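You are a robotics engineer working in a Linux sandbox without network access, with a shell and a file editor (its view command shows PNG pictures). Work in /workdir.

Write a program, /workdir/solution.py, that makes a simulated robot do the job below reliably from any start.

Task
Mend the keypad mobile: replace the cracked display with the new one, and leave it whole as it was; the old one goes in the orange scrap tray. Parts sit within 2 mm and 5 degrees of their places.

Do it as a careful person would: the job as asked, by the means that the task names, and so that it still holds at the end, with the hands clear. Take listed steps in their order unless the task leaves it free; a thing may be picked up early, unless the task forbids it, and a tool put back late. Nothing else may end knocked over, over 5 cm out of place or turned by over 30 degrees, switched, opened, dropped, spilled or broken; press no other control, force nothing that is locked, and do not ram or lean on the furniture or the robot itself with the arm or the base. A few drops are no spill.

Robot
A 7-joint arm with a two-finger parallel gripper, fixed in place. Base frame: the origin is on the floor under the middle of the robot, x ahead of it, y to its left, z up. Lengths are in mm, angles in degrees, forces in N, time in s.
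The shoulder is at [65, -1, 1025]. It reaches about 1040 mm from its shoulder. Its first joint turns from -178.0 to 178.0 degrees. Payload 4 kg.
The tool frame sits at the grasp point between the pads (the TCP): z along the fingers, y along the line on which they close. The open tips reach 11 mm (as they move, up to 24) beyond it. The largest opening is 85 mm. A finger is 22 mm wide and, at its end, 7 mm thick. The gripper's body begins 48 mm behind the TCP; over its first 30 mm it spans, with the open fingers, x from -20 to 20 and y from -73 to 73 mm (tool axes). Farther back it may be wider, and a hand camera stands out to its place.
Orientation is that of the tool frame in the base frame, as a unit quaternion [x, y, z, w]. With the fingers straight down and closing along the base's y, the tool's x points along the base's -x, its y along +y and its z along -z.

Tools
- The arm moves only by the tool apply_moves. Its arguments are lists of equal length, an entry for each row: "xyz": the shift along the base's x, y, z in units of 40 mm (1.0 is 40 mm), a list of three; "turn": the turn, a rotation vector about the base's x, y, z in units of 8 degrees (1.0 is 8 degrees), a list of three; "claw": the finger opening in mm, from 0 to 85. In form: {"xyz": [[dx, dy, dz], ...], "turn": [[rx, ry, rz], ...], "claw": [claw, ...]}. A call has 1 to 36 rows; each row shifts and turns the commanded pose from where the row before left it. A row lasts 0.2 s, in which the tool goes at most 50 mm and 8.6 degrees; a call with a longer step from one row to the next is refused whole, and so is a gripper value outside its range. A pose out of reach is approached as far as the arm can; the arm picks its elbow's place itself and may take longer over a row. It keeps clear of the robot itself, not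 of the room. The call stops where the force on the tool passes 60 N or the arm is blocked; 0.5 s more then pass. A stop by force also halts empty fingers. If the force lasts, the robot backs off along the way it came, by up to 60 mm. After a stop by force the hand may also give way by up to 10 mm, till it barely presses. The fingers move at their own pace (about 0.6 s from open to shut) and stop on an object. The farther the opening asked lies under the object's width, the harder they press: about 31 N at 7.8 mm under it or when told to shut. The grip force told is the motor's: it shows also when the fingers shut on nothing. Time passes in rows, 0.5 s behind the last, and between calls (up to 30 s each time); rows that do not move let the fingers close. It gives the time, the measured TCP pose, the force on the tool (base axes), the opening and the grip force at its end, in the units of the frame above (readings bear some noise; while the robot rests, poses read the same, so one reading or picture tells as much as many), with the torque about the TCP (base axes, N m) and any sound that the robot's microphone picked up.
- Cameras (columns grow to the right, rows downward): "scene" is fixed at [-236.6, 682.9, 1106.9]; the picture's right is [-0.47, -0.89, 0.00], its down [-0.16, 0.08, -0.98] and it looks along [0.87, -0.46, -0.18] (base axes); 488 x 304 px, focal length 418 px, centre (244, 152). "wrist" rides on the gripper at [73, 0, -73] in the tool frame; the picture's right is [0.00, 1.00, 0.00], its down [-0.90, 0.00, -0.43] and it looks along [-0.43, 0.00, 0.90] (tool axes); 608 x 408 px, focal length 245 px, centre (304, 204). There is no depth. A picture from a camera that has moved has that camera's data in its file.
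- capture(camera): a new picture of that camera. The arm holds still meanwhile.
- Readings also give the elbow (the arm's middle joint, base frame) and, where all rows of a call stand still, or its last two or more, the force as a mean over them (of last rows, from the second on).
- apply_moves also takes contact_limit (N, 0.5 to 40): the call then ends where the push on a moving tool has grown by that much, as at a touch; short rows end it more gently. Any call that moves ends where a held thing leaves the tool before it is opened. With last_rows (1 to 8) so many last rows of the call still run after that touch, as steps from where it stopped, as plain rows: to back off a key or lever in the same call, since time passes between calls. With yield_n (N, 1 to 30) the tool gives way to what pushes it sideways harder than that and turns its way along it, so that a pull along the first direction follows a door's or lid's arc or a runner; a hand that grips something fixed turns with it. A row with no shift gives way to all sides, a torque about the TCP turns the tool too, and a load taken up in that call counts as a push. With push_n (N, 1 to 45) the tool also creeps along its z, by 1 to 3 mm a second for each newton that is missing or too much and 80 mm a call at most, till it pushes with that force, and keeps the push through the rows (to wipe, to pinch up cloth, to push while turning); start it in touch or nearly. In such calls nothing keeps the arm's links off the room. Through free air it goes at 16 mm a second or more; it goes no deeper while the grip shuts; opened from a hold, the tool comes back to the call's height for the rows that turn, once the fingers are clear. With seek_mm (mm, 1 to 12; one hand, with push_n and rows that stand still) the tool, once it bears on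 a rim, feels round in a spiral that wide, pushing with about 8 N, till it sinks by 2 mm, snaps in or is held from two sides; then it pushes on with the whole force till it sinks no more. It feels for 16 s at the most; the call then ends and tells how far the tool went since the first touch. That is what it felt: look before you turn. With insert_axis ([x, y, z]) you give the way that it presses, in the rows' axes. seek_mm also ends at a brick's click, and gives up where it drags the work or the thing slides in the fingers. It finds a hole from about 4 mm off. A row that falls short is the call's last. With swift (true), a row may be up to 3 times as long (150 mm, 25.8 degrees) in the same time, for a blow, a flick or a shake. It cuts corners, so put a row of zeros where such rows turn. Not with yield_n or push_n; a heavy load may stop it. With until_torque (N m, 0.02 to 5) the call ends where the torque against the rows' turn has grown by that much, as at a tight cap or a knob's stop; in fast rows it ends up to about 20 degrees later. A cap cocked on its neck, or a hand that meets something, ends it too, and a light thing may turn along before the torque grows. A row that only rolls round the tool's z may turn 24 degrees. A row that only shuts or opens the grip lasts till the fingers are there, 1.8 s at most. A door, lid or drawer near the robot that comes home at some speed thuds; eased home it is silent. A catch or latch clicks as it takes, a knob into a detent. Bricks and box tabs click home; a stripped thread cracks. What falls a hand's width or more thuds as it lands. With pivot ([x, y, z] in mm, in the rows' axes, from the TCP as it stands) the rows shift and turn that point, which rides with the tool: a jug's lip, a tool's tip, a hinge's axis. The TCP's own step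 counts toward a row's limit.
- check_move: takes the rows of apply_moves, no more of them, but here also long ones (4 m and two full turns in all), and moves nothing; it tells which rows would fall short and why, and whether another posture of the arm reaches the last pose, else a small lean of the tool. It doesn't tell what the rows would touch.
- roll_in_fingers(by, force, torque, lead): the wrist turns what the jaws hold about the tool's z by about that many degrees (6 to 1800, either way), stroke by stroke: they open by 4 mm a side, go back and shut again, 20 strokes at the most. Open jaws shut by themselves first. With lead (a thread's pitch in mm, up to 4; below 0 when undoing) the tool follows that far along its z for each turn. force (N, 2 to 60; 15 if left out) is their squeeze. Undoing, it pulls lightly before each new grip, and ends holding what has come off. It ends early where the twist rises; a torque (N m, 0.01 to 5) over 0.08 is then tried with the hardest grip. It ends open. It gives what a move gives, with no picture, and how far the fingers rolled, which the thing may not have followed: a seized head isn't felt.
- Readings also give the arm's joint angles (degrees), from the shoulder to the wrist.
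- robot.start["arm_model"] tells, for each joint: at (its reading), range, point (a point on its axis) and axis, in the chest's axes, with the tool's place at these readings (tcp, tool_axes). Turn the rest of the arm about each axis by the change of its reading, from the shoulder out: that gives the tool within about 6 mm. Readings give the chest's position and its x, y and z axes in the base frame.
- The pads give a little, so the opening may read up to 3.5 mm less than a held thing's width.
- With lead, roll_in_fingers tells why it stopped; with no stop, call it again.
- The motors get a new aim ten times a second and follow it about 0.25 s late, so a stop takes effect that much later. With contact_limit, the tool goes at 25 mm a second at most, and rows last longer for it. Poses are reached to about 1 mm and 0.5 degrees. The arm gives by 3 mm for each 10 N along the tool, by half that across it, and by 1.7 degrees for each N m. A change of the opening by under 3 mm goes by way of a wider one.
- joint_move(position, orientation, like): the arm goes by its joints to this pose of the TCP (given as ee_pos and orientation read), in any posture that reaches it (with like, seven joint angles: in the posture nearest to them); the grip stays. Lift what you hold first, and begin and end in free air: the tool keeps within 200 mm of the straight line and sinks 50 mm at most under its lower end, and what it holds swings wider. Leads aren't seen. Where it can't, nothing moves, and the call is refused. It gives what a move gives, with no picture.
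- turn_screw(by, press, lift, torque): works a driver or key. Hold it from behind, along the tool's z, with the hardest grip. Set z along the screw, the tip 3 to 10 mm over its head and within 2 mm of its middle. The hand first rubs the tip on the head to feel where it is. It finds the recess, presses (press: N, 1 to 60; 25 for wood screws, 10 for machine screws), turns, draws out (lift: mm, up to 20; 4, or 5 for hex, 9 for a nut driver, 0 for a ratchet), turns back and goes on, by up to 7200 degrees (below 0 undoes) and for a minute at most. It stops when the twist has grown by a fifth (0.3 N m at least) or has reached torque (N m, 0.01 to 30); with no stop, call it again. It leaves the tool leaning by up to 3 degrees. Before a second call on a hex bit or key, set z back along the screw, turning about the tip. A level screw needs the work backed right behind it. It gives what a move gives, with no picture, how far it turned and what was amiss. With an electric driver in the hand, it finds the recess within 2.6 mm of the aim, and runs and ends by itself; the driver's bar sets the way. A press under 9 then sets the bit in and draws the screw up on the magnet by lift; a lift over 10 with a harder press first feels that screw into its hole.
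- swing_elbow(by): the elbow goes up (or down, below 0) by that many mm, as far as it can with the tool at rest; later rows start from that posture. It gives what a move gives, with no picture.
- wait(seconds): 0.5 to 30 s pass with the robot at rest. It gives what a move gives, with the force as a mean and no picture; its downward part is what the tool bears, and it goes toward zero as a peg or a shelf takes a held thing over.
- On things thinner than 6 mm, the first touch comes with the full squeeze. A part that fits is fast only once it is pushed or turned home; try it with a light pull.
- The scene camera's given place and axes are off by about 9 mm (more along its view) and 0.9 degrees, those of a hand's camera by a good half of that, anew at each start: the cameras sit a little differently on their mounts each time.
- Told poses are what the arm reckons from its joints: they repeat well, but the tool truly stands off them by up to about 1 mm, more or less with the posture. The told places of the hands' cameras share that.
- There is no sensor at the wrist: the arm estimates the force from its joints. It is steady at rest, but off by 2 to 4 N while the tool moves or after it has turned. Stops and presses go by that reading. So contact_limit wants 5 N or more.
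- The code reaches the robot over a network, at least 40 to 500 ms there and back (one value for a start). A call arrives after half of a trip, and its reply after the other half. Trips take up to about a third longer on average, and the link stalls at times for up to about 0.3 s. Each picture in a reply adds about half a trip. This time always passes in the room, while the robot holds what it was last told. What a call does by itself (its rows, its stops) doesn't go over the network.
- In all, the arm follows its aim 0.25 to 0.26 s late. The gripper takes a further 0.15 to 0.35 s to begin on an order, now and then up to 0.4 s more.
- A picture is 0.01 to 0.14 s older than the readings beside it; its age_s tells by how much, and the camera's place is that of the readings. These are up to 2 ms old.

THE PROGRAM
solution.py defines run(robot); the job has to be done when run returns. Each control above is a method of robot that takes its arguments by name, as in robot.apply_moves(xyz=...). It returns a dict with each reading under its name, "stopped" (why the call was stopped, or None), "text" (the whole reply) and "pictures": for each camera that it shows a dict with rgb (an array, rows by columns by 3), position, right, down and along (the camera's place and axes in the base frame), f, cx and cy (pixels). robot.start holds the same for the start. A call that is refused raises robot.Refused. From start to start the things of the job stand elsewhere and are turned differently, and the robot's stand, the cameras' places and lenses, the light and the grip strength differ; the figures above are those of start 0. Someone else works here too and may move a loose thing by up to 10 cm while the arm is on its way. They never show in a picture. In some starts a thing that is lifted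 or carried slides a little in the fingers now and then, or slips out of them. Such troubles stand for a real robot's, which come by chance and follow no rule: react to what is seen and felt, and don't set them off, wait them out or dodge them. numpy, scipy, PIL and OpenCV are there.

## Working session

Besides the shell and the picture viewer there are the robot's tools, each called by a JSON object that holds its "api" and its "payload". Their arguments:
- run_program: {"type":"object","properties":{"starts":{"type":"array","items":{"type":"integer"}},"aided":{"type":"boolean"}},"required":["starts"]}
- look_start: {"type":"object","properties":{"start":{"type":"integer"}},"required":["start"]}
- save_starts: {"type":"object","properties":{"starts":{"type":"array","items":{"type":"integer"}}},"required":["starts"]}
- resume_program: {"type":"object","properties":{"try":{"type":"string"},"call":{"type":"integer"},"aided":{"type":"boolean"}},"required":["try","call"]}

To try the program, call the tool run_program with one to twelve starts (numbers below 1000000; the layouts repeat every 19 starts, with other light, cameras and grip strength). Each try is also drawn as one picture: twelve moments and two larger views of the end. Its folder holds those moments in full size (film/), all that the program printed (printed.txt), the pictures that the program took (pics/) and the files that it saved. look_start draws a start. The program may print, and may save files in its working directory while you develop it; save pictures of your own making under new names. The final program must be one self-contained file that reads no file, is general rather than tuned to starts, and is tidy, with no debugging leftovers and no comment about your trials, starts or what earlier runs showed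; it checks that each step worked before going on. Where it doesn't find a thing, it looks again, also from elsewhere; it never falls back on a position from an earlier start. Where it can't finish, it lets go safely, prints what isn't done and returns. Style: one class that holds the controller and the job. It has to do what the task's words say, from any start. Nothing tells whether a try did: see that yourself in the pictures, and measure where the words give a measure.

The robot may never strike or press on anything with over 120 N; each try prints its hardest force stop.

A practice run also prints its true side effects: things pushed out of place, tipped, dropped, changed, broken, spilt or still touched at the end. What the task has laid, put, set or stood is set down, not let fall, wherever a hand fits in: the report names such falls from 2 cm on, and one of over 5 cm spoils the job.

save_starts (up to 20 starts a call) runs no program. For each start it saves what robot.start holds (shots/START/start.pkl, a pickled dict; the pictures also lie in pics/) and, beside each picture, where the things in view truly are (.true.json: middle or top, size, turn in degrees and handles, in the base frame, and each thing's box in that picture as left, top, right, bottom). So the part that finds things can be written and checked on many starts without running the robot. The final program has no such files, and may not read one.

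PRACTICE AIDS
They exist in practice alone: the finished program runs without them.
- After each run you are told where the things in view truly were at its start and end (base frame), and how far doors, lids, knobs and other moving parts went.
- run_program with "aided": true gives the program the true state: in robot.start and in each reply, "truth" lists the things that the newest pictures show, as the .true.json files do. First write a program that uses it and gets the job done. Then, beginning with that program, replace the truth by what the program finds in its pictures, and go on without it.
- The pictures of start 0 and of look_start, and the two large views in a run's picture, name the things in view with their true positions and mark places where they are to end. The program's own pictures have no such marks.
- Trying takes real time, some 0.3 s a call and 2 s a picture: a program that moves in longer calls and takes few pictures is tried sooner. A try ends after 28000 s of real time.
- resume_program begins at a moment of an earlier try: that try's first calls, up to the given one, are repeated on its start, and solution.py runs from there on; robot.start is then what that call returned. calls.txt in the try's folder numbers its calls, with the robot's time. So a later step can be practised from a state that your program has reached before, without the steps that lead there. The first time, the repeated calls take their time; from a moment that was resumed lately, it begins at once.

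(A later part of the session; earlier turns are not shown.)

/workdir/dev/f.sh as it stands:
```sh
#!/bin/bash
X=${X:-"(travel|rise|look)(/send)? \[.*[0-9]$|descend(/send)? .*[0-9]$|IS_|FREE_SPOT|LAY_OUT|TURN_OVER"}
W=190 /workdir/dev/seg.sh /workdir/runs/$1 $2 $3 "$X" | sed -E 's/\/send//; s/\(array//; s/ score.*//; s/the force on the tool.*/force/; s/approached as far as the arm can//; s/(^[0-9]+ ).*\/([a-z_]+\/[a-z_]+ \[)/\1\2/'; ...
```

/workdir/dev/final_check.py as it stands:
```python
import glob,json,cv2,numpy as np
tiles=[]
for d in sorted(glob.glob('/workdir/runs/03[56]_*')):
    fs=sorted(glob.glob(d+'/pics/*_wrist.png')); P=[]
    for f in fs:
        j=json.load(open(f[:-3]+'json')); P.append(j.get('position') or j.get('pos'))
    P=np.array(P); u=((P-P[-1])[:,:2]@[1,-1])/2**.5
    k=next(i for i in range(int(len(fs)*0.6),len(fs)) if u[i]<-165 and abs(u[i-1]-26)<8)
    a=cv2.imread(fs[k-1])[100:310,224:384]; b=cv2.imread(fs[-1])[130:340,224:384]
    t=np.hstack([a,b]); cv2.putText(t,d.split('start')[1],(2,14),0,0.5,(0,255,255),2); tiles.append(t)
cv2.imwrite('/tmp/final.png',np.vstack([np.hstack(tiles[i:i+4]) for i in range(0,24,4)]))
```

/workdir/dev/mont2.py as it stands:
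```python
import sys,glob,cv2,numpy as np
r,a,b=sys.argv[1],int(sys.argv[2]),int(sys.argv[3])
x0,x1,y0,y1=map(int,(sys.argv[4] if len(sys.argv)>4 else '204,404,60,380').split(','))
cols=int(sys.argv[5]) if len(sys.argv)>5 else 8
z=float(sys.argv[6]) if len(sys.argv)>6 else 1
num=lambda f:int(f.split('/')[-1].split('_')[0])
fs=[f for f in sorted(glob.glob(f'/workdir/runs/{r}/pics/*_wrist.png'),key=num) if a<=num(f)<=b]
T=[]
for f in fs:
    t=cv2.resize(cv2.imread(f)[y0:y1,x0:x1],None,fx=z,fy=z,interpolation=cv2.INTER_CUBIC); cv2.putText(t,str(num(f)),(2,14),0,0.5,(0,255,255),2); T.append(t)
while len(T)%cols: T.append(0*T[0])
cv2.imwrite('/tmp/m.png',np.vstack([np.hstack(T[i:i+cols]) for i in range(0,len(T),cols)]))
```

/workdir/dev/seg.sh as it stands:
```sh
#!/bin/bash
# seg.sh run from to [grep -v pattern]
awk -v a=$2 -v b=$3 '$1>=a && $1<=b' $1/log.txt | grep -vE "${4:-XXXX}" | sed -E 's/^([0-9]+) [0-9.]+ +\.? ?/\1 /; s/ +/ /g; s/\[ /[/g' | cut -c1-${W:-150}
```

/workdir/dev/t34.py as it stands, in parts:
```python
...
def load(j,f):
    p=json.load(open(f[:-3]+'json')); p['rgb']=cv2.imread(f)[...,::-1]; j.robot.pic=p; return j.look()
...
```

```bash
cd /workdir; cp dev/main_v11.py solution.py; for s in 302 305; do echo "== $s"; a=$(grep -m1 DISPLACE runs/048_start$s/log.txt | cut -d' ' -f1); dev/f.sh 048_start$s $a 700 | grep -E "DISPLACE|STRAY|heard|reseat_keypad/grip.* w 3" | cut -c1-125; done; for s in 307 310 303; do echo "== $s"; a=$(grep -m1 STAGE runs/048_start$s/log.txt | cut -d' ' -f1); dev/f.sh 048_start$s $a 700 | grep -E "STAGE|DETECT|PICK|NUDGE|nudge.*force|heard" | cut -c1-110 | head -40; done
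```

```text
== 302
263 FIND_STRAY_KEYPAD -> None
263 DISPLACE 5.5 1.8 0
269 mount_cover/displace [-26.4 0.1 57.0 -0.3 0.0 0.4] F [-0.4 -0.1 -0.9] w 35.1 16.9 heard: pop
277 FIND_STRAY_KEYPAD -> [-21.7 1.3 30.6 -0.0 0.0 -0.6]
284 reseat_keypad/grip [-21.0 0.9 50.2 -0.2 0.2 -0.5] F [-0.4 0.8 0.5] w 35.1 17.2
290 mount_cover/reseat_keypad [-26.5 0.6 50.1 0.0 0.0 0.0] F [0.6 1.6 5.0] w 35.1 17.4 heard: snap
295 FIND_STRAY_KEYPAD -> None
295 DISPLACE -0.331359769196359 -4 -9.13634550101002
301 mount_cover/displace [-27.3 0.3 56.6 0.0 0.0 0.0] F [1.2 0.2 0.9] w 35.1 17.3 heard: pop
309 FIND_STRAY_KEYPAD -> [-27.2 -5.1 30.6 -0.0 -0.0 -9.4]
318 reseat_keypad/grip [-27.2 -5.2 50.0 -0.1 -0.0 -9.4] F [-1.2 -0.4 0.3] w 36.0 20.1
327 mount_cover/reseat_keypad [-27.0 0.3 49.4 0.2 0.1 -0.4] F [-0.3 -2.1 3.4] w 36.4 19.9 heard: snap
332 FIND_STRAY_KEYPAD -> None
332 DISPLACE 5.5 1 0
338 mount_cover/displace [-27.1 0.5 56.8 -0.1 0.1 0.1] F [0.2 0.1 -0.6] w 35.1 16.5 heard: pop
588 FIND_STRAY_KEYPAD -> [-21.2 1.9 30.6 -0.0 -0.0 0.2]
593 reseat_keypad/grip [-21.4 2.1 49.9 -0.2 0.3 0.0] F [-0.6 -1.3 1.6] w 35.1 12.4
604 mount_cover/reseat_keypad [-27.8 0.5 50.3 -0.2 0.3 0.0] F [-0.6 1.1 4.4] w 35.1 12.0 heard: snap
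609 FIND_STRAY_KEYPAD -> None
637 mount_cover/snap_on [-0.2 0.7 45.4 -0.2 0.3 0.2] F [-0.6 -2.1 4.6] w 46.8 12.0 heard: snap
== 305
255 FIND_STRAY_KEYPAD -> None
255 DISPLACE 5.5 1.8 0
264 mount_cover/displace [-26.8 -0.7 56.0 0.3 -0.0 0.3] F [0.7 0.3 -0.7] w 35.4 12.5 heard: pop
272 FIND_STRAY_KEYPAD -> [-20.2 3.6 30.6 0.0 -0.0 -1.1]
278 reseat_keypad/grip [-20.3 3.9 50.4 0.5 0.1 -1.2] F [1.1 -1.8 1.2] w 35.4 13.2
291 FIND_STRAY_KEYPAD -> [-29.6 -1.5 30.6 -0.0 0.0 -0.5]
298 reseat_keypad/grip [-28.6 -0.9 49.9 0.1 0.1 -0.4] F [0.1 1.0 2.8] w 35.4 12.7 heard: snap
299 reseat_keypad/descend [-28.2 -0.7 57.2 0.2 0.2 -0.4] F [1.9 0.1 -1.4] w 35.4 12.8 heard: pop
302 mount_cover/reseat_keypad [-26.6 -0.7 50.0 0.1 0.1 0.1] F [0.6 -4.2 5.8] w 35.4 13.2 heard: snap
307 FIND_STRAY_KEYPAD -> None
307 DISPLACE 0.41672905776037883 -4 9.024151300588422
314 mount_cover/displace [-27.4 0.3 56.7 0.2 0.1 -0.1] F [0.7 0.6 -2.1] w 35.4 13.0 heard: pop
323 FIND_STRAY_KEYPAD -> [-34.1 -6.0 30.6 -0.0 -0.0 8.9]
338 reseat_keypad/grip [-34.1 -5.5 50.7 0.1 0.0 8.5] F [0.1 1.8 0.5] w 35.4 13.1
359 FIND_STRAY_KEYPAD -> [-18.2 0.9 30.6 -0.0 -0.0 -0.2]
364 reseat_keypad/grip [-18.3 0.9 49.8 0.2 0.1 -0.2] F [0.8 -0.4 -1.3] w 37.1 16.7
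374 FIND_STRAY_KEYPAD -> None
374 DISPLACE 5.5 1 0
603 FIND_STRAY_KEYPAD -> [-21.0 0.4 30.6 0.0 -0.0 0.6]
608 reseat_keypad/grip [-21.1 0.6 50.1 -0.1 0.2 0.8] F [-0.6 2.0 1.3] w 35.4 13.1
614 mount_cover/reseat_keypad [-27.2 -0.6 50.2 -0.1 0.2 -0.2] F [-1.9 -4.6 3.8] w 35.4 12.6 heard: snap
619 FIND_STRAY_KEYPAD -> None
648 mount_cover/snap_on [-0.4 -0.6 45.7 0.0 0.0 0.1] F [0.7 -0.7 5.0] w 46.9 12.8 heard: snap
== 307
94 DETECT cover -> ([-240.5, -14.9, 5.6, 0.0, 0.2, 0.4]), 'cover', 0.97)
94 STAGE
105 PICK cover -> True
118 DETECT cover -> ([-79.5, -24.5, 19.9, 39.9, -5.8, -13.7]), 'cover', 0.65)
125 PICK cover -> False
132 DETECT cover -> ([-79.4, -25.7, 19.5, 41.8, -5.9, -15.2]), 'cover', 0.59)
141 PICK cover -> False
148 DETECT cover -> ([-79.3, -25.2, 19.9, 40.9, -5.6, -14.0]), 'cover', 0.62)
153 NUDGE cover -> None
160 DETECT cover -> ([-134.6, -10.9, 9.0, 2.0, -4.3, -20.0]), 'cover', 0.85)
169 PICK cover -> True
183 DETECT cover -> ([-240.5, -14.6, 5.8, 0.1, 0.2, -0.5]), 'cover', 0.93)
183 STAGE
192 PICK cover -> True
205 DETECT cover -> ([-73.4, -26.1, 20.2, 40.1, -5.2, -11.9]), 'cover', 0.67)
212 PICK cover -> False
219 DETECT cover -> ([-73.8, -27.2, 19.7, 42.1, -4.7, -12.3]), 'cover', 0.55)
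226 PICK cover -> False
233 DETECT cover -> ([-73.9, -27.2, 19.8, 42.0, -4.6, -12.0]), 'cover', 0.6)
238 NUDGE cover -> None
245 DETECT cover -> ([-76.0, -41.0, 15.2, 25.5, -2.9, -13.4]), 'cover', 0.87)
251 DETECT cover -> ([-76.0, -41.1, 15.3, 25.8, -3.0, -13.4]), 'cover', 0.67)
258 PICK cover -> False
265 DETECT cover -> ([-76.2, -40.9, 15.3, 25.8, -3.0, -14.2]), 'cover', 0.65)
272 PICK cover -> False
279 DETECT cover -> ([-76.0, -40.3, 15.2, 25.5, -3.2, -15.4]), 'cover', 0.67)
284 NUDGE cover -> None
291 DETECT cover -> ([-129.8, -26.3, 9.9, 1.2, -4.0, -16.5]), 'cover', 0.95)
307 PICK cover -> True
321 DETECT cover -> ([-239.9, -13.7, 5.7, 0.1, 0.2, -1.3]), 'cover', 0.94)
== 310
97 DETECT cover -> ([-239.6, -14.4, 5.2, -0.5, -0.2, -0.1]), 'cover', 0.75)
97 STAGE
108 PICK cover -> True
121 DETECT cover -> ([-83.1, -25.8, 19.5, 41.9, -4.4, -11.1]), 'cover', 0.53)
128 PICK cover -> False
135 DETECT cover -> ([-82.9, -25.6, 19.5, 41.9, -4.7, -11.8]), 'cover', 0.62)
143 PICK cover -> False
150 DETECT cover -> ([-83.0, -25.6, 20.3, 42.2, -4.6, -12.8]), 'cover', 0.6)
155 NUDGE cover -> None
162 DETECT cover -> ([-136.7, -10.9, 5.3, 0.8, -0.5, -21.7]), 'cover', 0.87)
173 PICK cover -> True
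187 DETECT cover -> ([-240.6, -14.8, 5.6, -0.0, 0.1, -0.0]), 'cover', 0.93)
187 STAGE
196 PICK cover -> True
211 DETECT cover -> ([-73.6, -27.7, 19.6, 42.1, -4.7, -12.0]), 'cover', 0.62)
218 PICK cover -> False
225 DETECT cover -> ([-73.3, -27.8, 20.0, 42.2, -4.6, -12.3]), 'cover', 0.55)
232 PICK cover -> False
239 DETECT cover -> ([-73.4, -27.9, 19.6, 42.1, -4.7, -11.9]), 'cover', 0.62)
244 NUDGE cover -> None
251 DETECT cover -> ([-75.8, -41.8, 15.4, 25.6, -2.8, -13.2]), 'cover', 0.86)
257 DETECT cover -> ([-75.8, -41.6, 14.9, 25.7, -3.1, -13.1]), 'cover', 0.68)
264 PICK cover -> False
271 DETECT cover -> ([-75.2, -38.5, 16.7, -10.8, 2.5, -15.1]), "cover's back", 0.69)
286 PICK cover -> False
293 DETECT cover -> ([-76.1, -40.8, 15.3, 25.8, -3.3, -14.8]), 'cover', 0.6)
298 NUDGE cover -> None
305 DETECT cover -> ([-131.4, -29.5, 9.9, 0.6, -4.0, -15.4]), 'cover', 0.97)
319 PICK cover -> True
333 DETECT cover -> ([-166.9, -47.1, 5.5, 0.0, -0.0, -0.2]), 'cover', 0.92)
== 303
92 DETECT cover -> ([-239.8, -35.7, 5.5, 0.0, 0.0, 0.1]), 'cover', 0.9)
92 STAGE
101 PICK cover -> True
114 DETECT cover -> ([-81.0, -26.4, 19.9, 42.2, -4.7, -12.1]), 'cover', 0.63)
124 PICK cover -> False
131 DETECT cover -> ([-80.9, -25.5, 19.5, 41.9, -5.2, -12.8]), 'cover', 0.58)
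138 PICK cover -> False
145 DETECT cover -> ([-82.2, -24.7, 19.6, 42.1, -4.7, -11.7]), 'cover', 0.59)
151 nudge [-12.3 -43.7 33.9 0.0 -0.4 -12.7] F [-0.6 -3.1 -1.2] w 0.0 24.7 stopped in row 4: force
151 NUDGE cover -> None
158 DETECT cover -> ([-83.4, -24.2, 19.6, 42.2, -4.4, -11.4]), 'cover', 0.58)
164 DETECT cover -> ([-83.7, -24.7, 19.7, 42.3, -4.5, -11.3]), 'cover', 0.55)
172 PICK cover -> False
179 DETECT cover -> ([-83.4, -24.4, 19.4, 41.8, -4.5, -11.1]), 'cover', 0.55)
186 PICK cover -> False
193 DETECT cover -> ([-83.2, -24.3, 19.4, 41.8, -4.7, -11.7]), 'cover', 0.6)
198 NUDGE cover -> None
205 DETECT cover -> ([-85.7, -40.8, 10.0, 11.4, -1.4, -14.5]), 'cover', 0.92)
214 PICK cover -> True
228 DETECT cover -> ([-240.2, -35.4, 5.8, -0.0, 0.0, 0.1]), 'cover', 0.95)
228 STAGE
238 PICK cover -> True
251 DETECT cover -> ([-77.6, -25.8, 19.7, 42.1, -5.4, -13.2]), 'cover', 0.55)
258 PICK cover -> False
265 DETECT cover -> ([-77.4, -25.8, 19.5, 42.1, -5.1, -12.7]), 'cover', 0.54)
274 PICK cover -> False
281 DETECT cover -> ([-77.9, -25.6, 19.6, 42.1, -5.4, -13.3]), 'cover', 0.59)
286 NUDGE cover -> None
293 DETECT cover -> ([-81.5, -40.1, 9.5, 10.0, -1.3, -16.1]), 'cover', 0.91)
299 DETECT cover -> ([-81.2, -40.1, 9.2, 9.0, -1.5, -16.0]), 'cover', 0.92)
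311 PICK cover -> True
325 DETECT cover -> ([-239.9, -36.0, 5.7, -0.2, 0.0, 0.6]), 'cover', 0.83)
```

```bash
cd /workdir && cp dev/main.py dev/main_v12.py && cp dev/main.py solution.py && python -c "import solution" && awk 'length>110' solution.py | wc -l; wc -l solution.py; python -m pyflakes solution.py 2>&1 | head; grep -nE "open\(|pickle|truth|KEYS" solution.py
```

```text
0
1096 solution.py
python3.13: No module named pyflakes
```

{"api": "run_program", "payload": {"starts": [400,401,402,403,404,405,406,407,408,409,410,411]}}

```text
start 400: the program ran to its end; ended at 438 s after 328 calls; force stops 0; side effects: none; picture: runs/049_start400/film.png
truly, at the start (base frame, mm): new display middle [539.0, 265.0, 815.0], turned -62.0 degrees; keypad phone middle [435.0, 392.0, 821.0], turned -45.0 degrees; black keypad middle [416.0, 412.0, 827.0], turned -45.0 degrees; red front cover middle [435.0, 392.0, 827.0], turned -45.0 degrees; cracked display middle [453.0, 374.0, 826.0], turned -45.0 degrees; scrap top [643.0, 177.0, 804.0], turned -45.0 degrees; display rest middle [539.0, 265.0, 806.0], turned -62.0 degrees; orange scrap tray middle [643.0, 177.0, 811.0], turned -45.0 degrees; keypad phone leaflet middle [547.0, 505.0, 933.0], turned -45.0 degrees; warmer plug middle [792.0, 339.0, 844.0], turned 135.0 degrees; glass cleaner trigger middle [907.0, 263.0, 1025.0], turned to -0.0 degrees (shut 0.0, open 20.0)
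truly, at the end (base frame, mm): new display middle [454.0, 374.0, 826.0], turned -45.0 degrees; keypad phone middle [435.0, 392.0, 821.0], turned -45.0 degrees; black keypad middle [416.0, 412.0, 827.0], turned -45.0 degrees; red front cover middle [435.0, 392.0, 827.0], turned -45.0 degrees; cracked display middle [644.0, 177.0, 806.0], turned -45.0 degrees; scrap top [644.0, 177.0, 804.0], turned -45.0 degrees; keypad phone leaflet middle [547.0, 505.0, 933.0], turned -45.0 degrees; display rest middle [539.0, 265.0, 806.0], turned -62.0 degrees; orange scrap tray middle [644.0, 177.0, 811.0], turned -45.0 degrees
truly, parts that move: glass cleaner trigger turns from 0 (shut) to 20 (open) degrees: -0 at the start, -0 to -0 on the way, -0 at the end
The display is replaced and the phone is closed.

start 401: the program ran to its end; ended at 463 s after 335 calls; force stops 0; side effects: none; picture: runs/049_start401/film.png
truly, at the start (base frame, mm): new display middle [663.0, 361.0, 815.0], turned -40.0 degrees; keypad phone middle [541.0, 499.0, 821.0], turned -45.0 degrees; black keypad middle [522.0, 518.0, 827.0], turned -45.0 degrees; red front cover middle [541.0, 499.0, 827.0], turned -45.0 degrees; cracked display middle [559.0, 480.0, 826.0], turned -45.0 degrees
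truly, at the end (base frame, mm): new display middle [559.0, 480.0, 826.0], turned -45.0 degrees; keypad phone middle [541.0, 499.0, 821.0], turned -45.0 degrees; black keypad middle [522.0, 518.0, 827.0], turned -45.0 degrees; red front cover middle [541.0, 499.0, 827.0], turned -45.0 degrees; cracked display middle [753.0, 289.0, 806.0], turned -45.0 degrees; scrap top [753.0, 286.0, 804.0], turned -45.0 degrees; keypad phone leaflet middle [626.0, 631.0, 933.0], turned -45.0 degrees; display rest middle [663.0, 361.0, 806.0], turned -40.0 degrees; orange scrap tray middle [753.0, 286.0, 811.0], turned -45.0 degrees; screen warmer middle [820.0, 735.0, 839.0], turned 135.0 degrees
truly, parts that move: glass cleaner trigger turns from 0 (shut) to 20 (open) degrees: -0 at the start, -0 to -0 on the way, -0 at the end
The fingers missed the frame.
The display is replaced and the phone is closed.

start 402: the program ran to its end; ended at 342 s after 289 calls; force stops 0; side effects: none; picture: runs/049_start402/film.png
truly, at the start (base frame, mm): new display middle [511.0, 380.0, 815.0], turned -21.0 degrees; keypad phone middle [400.0, 499.0, 821.0], turned -45.0 degrees; black keypad middle [380.0, 518.0, 827.0], turned -45.0 degrees; red front cover middle [400.0, 499.0, 827.0], turned -45.0 degrees; cracked display middle [418.0, 480.0, 826.0], turned -45.0 degrees; scrap top [608.0, 283.0, 804.0], turned -45.0 degrees
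truly, at the end (base frame, mm): new display middle [418.0, 480.0, 826.0], turned -45.0 degrees; keypad phone middle [400.0, 499.0, 821.0], turned -45.0 degrees; black keypad middle [380.0, 518.0, 827.0], turned -45.0 degrees; red front cover middle [400.0, 499.0, 827.0], turned -45.0 degrees; cracked display middle [608.0, 285.0, 806.0], turned -45.0 degrees; scrap top [608.0, 283.0, 804.0], turned -45.0 degrees; keypad phone leaflet middle [512.0, 611.0, 933.0], turned -45.0 degrees; display rest middle [511.0, 380.0, 806.0], turned -21.0 degrees; orange scrap tray middle [608.0, 283.0, 811.0], turned -45.0 degrees; warmer plug middle [757.0, 445.0, 844.0], turned 135.0 degrees
truly, parts that move: glass cleaner trigger turns from 0 (shut) to 20 (open) degrees: -0 at the start, -0 to -0 on the way, -0 at the end
The display is replaced and the phone is closed.

start 403: the program ran to its end; ended at 443 s after 308 calls; force stops 0; side effects: none; picture: runs/049_start403/film.png
truly, at the start (base frame, mm): new display middle [466.0, 271.0, 815.0], turned -51.0 degrees; keypad phone middle [364.0, 392.0, 821.0], turned -45.0 degrees; black keypad middle [345.0, 412.0, 827.0], turned -45.0 degrees; red front cover middle [364.0, 392.0, 827.0], turned -45.0 degrees; cracked display middle [383.0, 374.0, 826.0], turned -45.0 degrees; scrap top [573.0, 177.0, 804.0], turned -45.0 degrees
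truly, at the end (base frame, mm): new display middle [383.0, 374.0, 826.0], turned -45.0 degrees; keypad phone middle [364.0, 392.0, 821.0], turned -45.0 degrees; black keypad middle [345.0, 412.0, 827.0], turned -45.0 degrees; red front cover middle [364.0, 392.0, 827.0], turned -45.0 degrees; cracked display middle [572.0, 178.0, 806.0], turned -45.0 degrees; scrap top [573.0, 177.0, 804.0], turned -45.0 degrees; keypad phone leaflet middle [476.0, 505.0, 933.0], turned -45.0 degrees; display rest middle [466.0, 271.0, 806.0], turned -51.0 degrees; orange scrap tray middle [573.0, 177.0, 811.0], turned -45.0 degrees
truly, parts that move: glass cleaner trigger turns from 0 (shut) to 20 (open) degrees: -0 at the start, -0 to -0 on the way, -0 at the end
The display is replaced and the phone is closed.

start 404: the program ran to its end; ended at 393 s after 300 calls; force stops 0; side effects: none; picture: runs/049_start404/film.png
truly, at the start (base frame, mm): new display middle [571.0, 270.0, 815.0], turned -48.0 degrees; keypad phone middle [435.0, 392.0, 821.0], turned -45.0 degrees; black keypad middle [416.0, 412.0, 827.0], turned -45.0 degrees; red front cover middle [435.0, 392.0, 827.0], turned -45.0 degrees; cracked display middle [453.0, 374.0, 826.0], turned -45.0 degrees; scrap top [643.0, 177.0, 804.0], turned -45.0 degrees; display rest middle [571.0, 270.0, 806.0], turned -48.0 degrees; keypad phone leaflet middle [547.0, 505.0, 933.0], turned -45.0 degrees; orange scrap tray middle [643.0, 177.0, 811.0], turned -45.0 degrees; warmer plug middle [792.0, 339.0, 844.0], turned 135.0 degrees
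truly, at the end (base frame, mm): new display middle [453.0, 374.0, 826.0], turned -45.0 degrees; keypad phone middle [435.0, 392.0, 821.0], turned -45.0 degrees; black keypad middle [416.0, 412.0, 827.0], turned -45.0 degrees; red front cover middle [435.0, 392.0, 827.0], turned -45.0 degrees; cracked display middle [644.0, 179.0, 806.0], turned -45.0 degrees; scrap top [644.0, 177.0, 804.0], turned -45.0 degrees; keypad phone leaflet middle [547.0, 505.0, 933.0], turned -45.0 degrees; display rest middle [571.0, 270.0, 806.0], turned -48.0 degrees; orange scrap tray middle [644.0, 177.0, 811.0], turned -45.0 degrees; screen warmer middle [714.0, 629.0, 839.0], turned 135.0 degrees; warmer plug middle [792.0, 339.0, 844.0], turned 135.0 degrees; warmer cord middle [824.0, 441.0, 817.0]
The display is replaced and the phone is closed.

start 405: the program ran to its end; ended at 406 s after 336 calls; force stops 0; side effects: none; picture: runs/049_start405/film.png
truly, at the start (base frame, mm): new display middle [510.0, 180.0, 815.0], turned -41.0 degrees; keypad phone middle [435.0, 322.0, 821.0], turned -45.0 degrees; black keypad middle [416.0, 341.0, 827.0], turned -45.0 degrees; red front cover middle [435.0, 322.0, 827.0], turned -45.0 degrees; cracked display middle [453.0, 303.0, 826.0], turned -45.0 degrees; scrap top [643.0, 106.0, 804.0], turned -45.0 degrees; keypad phone leaflet middle [555.0, 417.0, 933.0], turned -45.0 degrees; display rest middle [510.0, 180.0, 806.0], turned -41.0 degrees
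truly, at the end (base frame, mm): new display middle [454.0, 303.0, 826.0], turned -45.0 degrees; keypad phone middle [435.0, 322.0, 821.0], turned -45.0 degrees; black keypad middle [416.0, 341.0, 827.0], turned -45.0 degrees; red front cover middle [435.0, 322.0, 827.0], turned -45.0 degrees; cracked display middle [643.0, 107.0, 806.0], turned -44.0 degrees; scrap top [646.0, 109.0, 804.0], turned -45.0 degrees; keypad phone leaflet middle [555.0, 417.0, 933.0], turned -45.0 degrees; display rest middle [510.0, 180.0, 806.0], turned -41.0 degrees; orange scrap tray middle [646.0, 109.0, 811.0], turned -45.0 degrees; screen warmer middle [714.0, 559.0, 839.0], turned 135.0 degrees; warmer plug middle [792.0, 269.0, 844.0], turned 135.0 degrees; warmer cord middle [824.0, 370.0, 817.0]
The cover slipped out of the fingers.
The display is replaced and the phone is closed.

start 406: the program ran to its end; ended at 445 s after 322 calls; force stops 0; side effects: none; picture: runs/049_start406/film.png
truly, at the start (base frame, mm): new display middle [557.0, 363.0, 815.0], turned -38.0 degrees; keypad phone middle [470.0, 499.0, 821.0], turned -45.0 degrees; black keypad middle [451.0, 518.0, 827.0], turned -45.0 degrees; red front cover middle [470.0, 499.0, 827.0], turned -45.0 degrees; cracked display middle [489.0, 480.0, 826.0], turned -45.0 degrees; scrap top [679.0, 283.0, 804.0], turned -45.0 degrees
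truly, at the end (base frame, mm): new display middle [488.0, 480.0, 826.0], turned -45.0 degrees; keypad phone middle [470.0, 499.0, 821.0], turned -45.0 degrees; black keypad middle [451.0, 518.0, 827.0], turned -45.0 degrees; red front cover middle [470.0, 499.0, 827.0], turned -45.0 degrees; cracked display middle [677.0, 285.0, 806.0], turned -44.0 degrees; scrap top [678.0, 282.0, 804.0], turned -45.0 degrees; keypad phone leaflet middle [582.0, 611.0, 933.0], turned -45.0 degrees; display rest middle [557.0, 363.0, 806.0], turned -38.0 degrees; orange scrap tray middle [678.0, 282.0, 811.0], turned -45.0 degrees; screen warmer middle [750.0, 735.0, 839.0], turned 135.0 degrees; warmer plug middle [827.0, 445.0, 844.0], turned 135.0 degrees; warmer cord middle [860.0, 547.0, 817.0]
The display is replaced and the phone is closed.

start 407: the program ran to its end; ended at 351 s after 296 calls; force stops 0; side effects: none; picture: runs/049_start407/film.png
truly, at the start (base frame, mm): new display middle [485.0, 356.0, 815.0], turned -57.0 degrees; keypad phone middle [400.0, 499.0, 821.0], turned -45.0 degrees; black keypad middle [380.0, 518.0, 827.0], turned -45.0 degrees; red front cover middle [400.0, 499.0, 827.0], turned -45.0 degrees; cracked display middle [418.0, 480.0, 826.0], turned -45.0 degrees; scrap top [608.0, 283.0, 804.0], turned -45.0 degrees; display rest middle [485.0, 356.0, 806.0], turned -57.0 degrees; orange scrap tray middle [608.0, 283.0, 811.0], turned -45.0 degrees
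truly, at the end (base frame, mm): new display middle [418.0, 480.0, 826.0], turned -45.0 degrees; keypad phone middle [400.0, 499.0, 821.0], turned -45.0 degrees; black keypad middle [380.0, 518.0, 827.0], turned -45.0 degrees; red front cover middle [400.0, 499.0, 827.0], turned -45.0 degrees; cracked display middle [608.0, 284.0, 806.0], turned -45.0 degrees; scrap top [608.0, 283.0, 804.0], turned -45.0 degrees; keypad phone leaflet middle [507.0, 604.0, 933.0], turned -47.0 degrees; display rest middle [485.0, 356.0, 806.0], turned -57.0 degrees; orange scrap tray middle [608.0, 283.0, 811.0], turned -45.0 degrees
truly, parts that move: glass cleaner trigger turns from 0 (shut) to 20 (open) degrees: -0 at the start, -0 to -0 on the way, -0 at the end
The display is replaced and the phone is closed.

start 408: the program ran to its end; ended at 407 s after 306 calls; force stops 0; side effects: none; picture: runs/049_start408/film.png
truly, at the start (base frame, mm): new display middle [449.0, 253.0, 815.0], turned -34.0 degrees; keypad phone middle [364.0, 392.0, 821.0], turned -45.0 degrees; black keypad middle [345.0, 412.0, 827.0], turned -45.0 degrees; red front cover middle [364.0, 392.0, 827.0], turned -45.0 degrees; cracked display middle [383.0, 374.0, 826.0], turned -45.0 degrees; scrap top [573.0, 177.0, 804.0], turned -45.0 degrees; orange scrap tray middle [573.0, 177.0, 811.0], turned -45.0 degrees; display rest middle [449.0, 253.0, 806.0], turned -34.0 degrees
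truly, at the end (base frame, mm): new display middle [382.0, 374.0, 826.0], turned -45.0 degrees; keypad phone middle [364.0, 392.0, 821.0], turned -45.0 degrees; black keypad middle [345.0, 412.0, 827.0], turned -45.0 degrees; red front cover middle [364.0, 392.0, 827.0], turned -45.0 degrees; cracked display middle [573.0, 180.0, 806.0], turned -45.0 degrees; scrap top [574.0, 178.0, 804.0], turned -45.0 degrees; keypad phone leaflet middle [476.0, 505.0, 933.0], turned -45.0 degrees; display rest middle [449.0, 253.0, 806.0], turned -34.0 degrees; orange scrap tray middle [574.0, 178.0, 811.0], turned -45.0 degrees; screen warmer middle [643.0, 629.0, 839.0], turned 135.0 degrees
truly, parts that move: glass cleaner trigger turns from 0 (shut) to 20 (open) degrees: -0 at the start, -0 to -0 on the way, -0 at the end
The display is replaced and the phone is closed.

start 409: the program ran to its end; ended at 423 s after 342 calls; force stops 0; side effects: none; picture: runs/049_start409/film.png
truly, at the start (base frame, mm): new display middle [533.0, 409.0, 815.0], turned -24.0 degrees; keypad phone middle [435.0, 534.0, 821.0], turned -45.0 degrees; black keypad middle [416.0, 553.0, 827.0], turned -45.0 degrees; red front cover middle [435.0, 534.0, 827.0], turned -45.0 degrees; cracked display middle [453.0, 515.0, 826.0], turned -45.0 degrees; scrap top [643.0, 318.0, 804.0], turned -45.0 degrees; orange scrap tray middle [643.0, 318.0, 811.0], turned -45.0 degrees; display rest middle [533.0, 409.0, 806.0], turned -24.0 degrees
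truly, at the end (base frame, mm): new display middle [453.0, 515.0, 826.0], turned -45.0 degrees; keypad phone middle [435.0, 534.0, 821.0], turned -45.0 degrees; black keypad middle [416.0, 553.0, 827.0], turned -45.0 degrees; red front cover middle [435.0, 534.0, 827.0], turned -45.0 degrees; cracked display middle [644.0, 321.0, 806.0], turned -45.0 degrees; scrap top [645.0, 319.0, 804.0], turned -45.0 degrees; keypad phone leaflet middle [547.0, 646.0, 933.0], turned -45.0 degrees; display rest middle [534.0, 409.0, 806.0], turned -24.0 degrees; orange scrap tray middle [645.0, 319.0, 811.0], turned -45.0 degrees
truly, parts that move: glass cleaner trigger turns from 0 (shut) to 20 (open) degrees: -0 at the start, -0 to -0 on the way, -0 at the end
The frame slipped out of the fingers.
The new display slipped out of the fingers.
The display is replaced and the phone is closed.

start 410: the program ran to its end; ended at 451 s after 342 calls; force stops 0; side effects: none; picture: runs/049_start410/film.png
truly, at the start (base frame, mm): new display middle [493.0, 364.0, 815.0], turned -57.0 degrees; keypad phone middle [400.0, 499.0, 821.0], turned -45.0 degrees; black keypad middle [380.0, 518.0, 827.0], turned -45.0 degrees; red front cover middle [400.0, 499.0, 827.0], turned -45.0 degrees; cracked display middle [418.0, 480.0, 826.0], turned -45.0 degrees; scrap top [608.0, 283.0, 804.0], turned -45.0 degrees; display rest middle [493.0, 364.0, 806.0], turned -57.0 degrees; orange scrap tray middle [608.0, 283.0, 811.0], turned -45.0 degrees
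truly, at the end (base frame, mm): new display middle [418.0, 480.0, 826.0], turned -45.0 degrees; keypad phone middle [400.0, 499.0, 821.0], turned -45.0 degrees; black keypad middle [380.0, 518.0, 827.0], turned -45.0 degrees; red front cover middle [400.0, 499.0, 827.0], turned -45.0 degrees; cracked display middle [608.0, 285.0, 806.0], turned -45.0 degrees; scrap top [608.0, 283.0, 804.0], turned -45.0 degrees; keypad phone leaflet middle [517.0, 598.0, 933.0], turned -44.0 degrees; display rest middle [493.0, 364.0, 806.0], turned -57.0 degrees; orange scrap tray middle [608.0, 283.0, 811.0], turned -45.0 degrees; screen warmer middle [679.0, 735.0, 839.0], turned 135.0 degrees
truly, parts that move: glass cleaner trigger turns from 0 (shut) to 20 (open) degrees: -0 at the start, -0 to -0 on the way, -0 at the end
The frame slipped out of the fingers.
The cracked display slipped out of the fingers.
The display is replaced and the phone is closed.

start 411: the program ran to its end; ended at 456 s after 376 calls; force stops 0; side effects: none; picture: runs/049_start411/film.png
truly, at the start (base frame, mm): new display middle [506.0, 226.0, 815.0], turned -73.0 degrees; keypad phone middle [400.0, 357.0, 821.0], turned -45.0 degrees; black keypad middle [380.0, 376.0, 827.0], turned -45.0 degrees; red front cover middle [400.0, 357.0, 827.0], turned -45.0 degrees; cracked display middle [418.0, 339.0, 826.0], turned -45.0 degrees; scrap top [608.0, 141.0, 804.0], turned -45.0 degrees
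truly, at the end (base frame, mm): new display middle [418.0, 339.0, 826.0], turned -45.0 degrees; keypad phone middle [400.0, 357.0, 821.0], turned -45.0 degrees; black keypad middle [380.0, 376.0, 827.0], turned -45.0 degrees; red front cover middle [400.0, 357.0, 827.0], turned -45.0 degrees; cracked display middle [588.0, 157.0, 806.0], turned -43.0 degrees; scrap top [606.0, 139.0, 804.0], turned -44.0 degrees; keypad phone leaflet middle [510.0, 473.0, 933.0], turned -44.0 degrees; display rest middle [506.0, 223.0, 806.0], turned -74.0 degrees; orange scrap tray middle [606.0, 139.0, 811.0], turned -44.0 degrees; screen warmer middle [679.0, 594.0, 839.0], turned 135.0 degrees
truly, parts that move: glass cleaner trigger turns from 0 (shut) to 20 (open) degrees: -0 at the start, -0 to -0 on the way, -0 at the end
The cracked display slipped out of the fingers.
The cracked display slipped out of the fingers.
The cracked display slipped out of the fingers.
The fingers missed the cracked display.
The display is replaced and the phone is closed.
```

```bash
cd /workdir && sed -i "s|runs/03\[56\]_\*|runs/049_*|; s|range(0,24,4)|range(0,len(tiles),4)|" dev/final_check.py && python dev/final_check.py; python - <<'E'
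import pickle,glob
p=pickle.load(open('/workdir/runs/040_start307/p_162_inspect.pkl','rb'))
print([{k:v for k,v in t.items() if k!='box'} for t in p['truth'] if 'scrap' in t['name']])
E
python dev/mont2.py 049_start411 165 290 184,424,60,360 10 0.55
```

```text
[{'name': 'scrap', 'top': [611.0, 285.0, 804.0], 'size': [94.0, 74.0], 'yaw': -45.0}, {'name': 'orange scrap tray', 'centre': [611.0, 285.0, 811.0], 'size': [100.0, 80.0, 22.0], 'yaw': -45.0, 'tilt': 0, 'foot_top_z': [800.0, 822.0]}]
```

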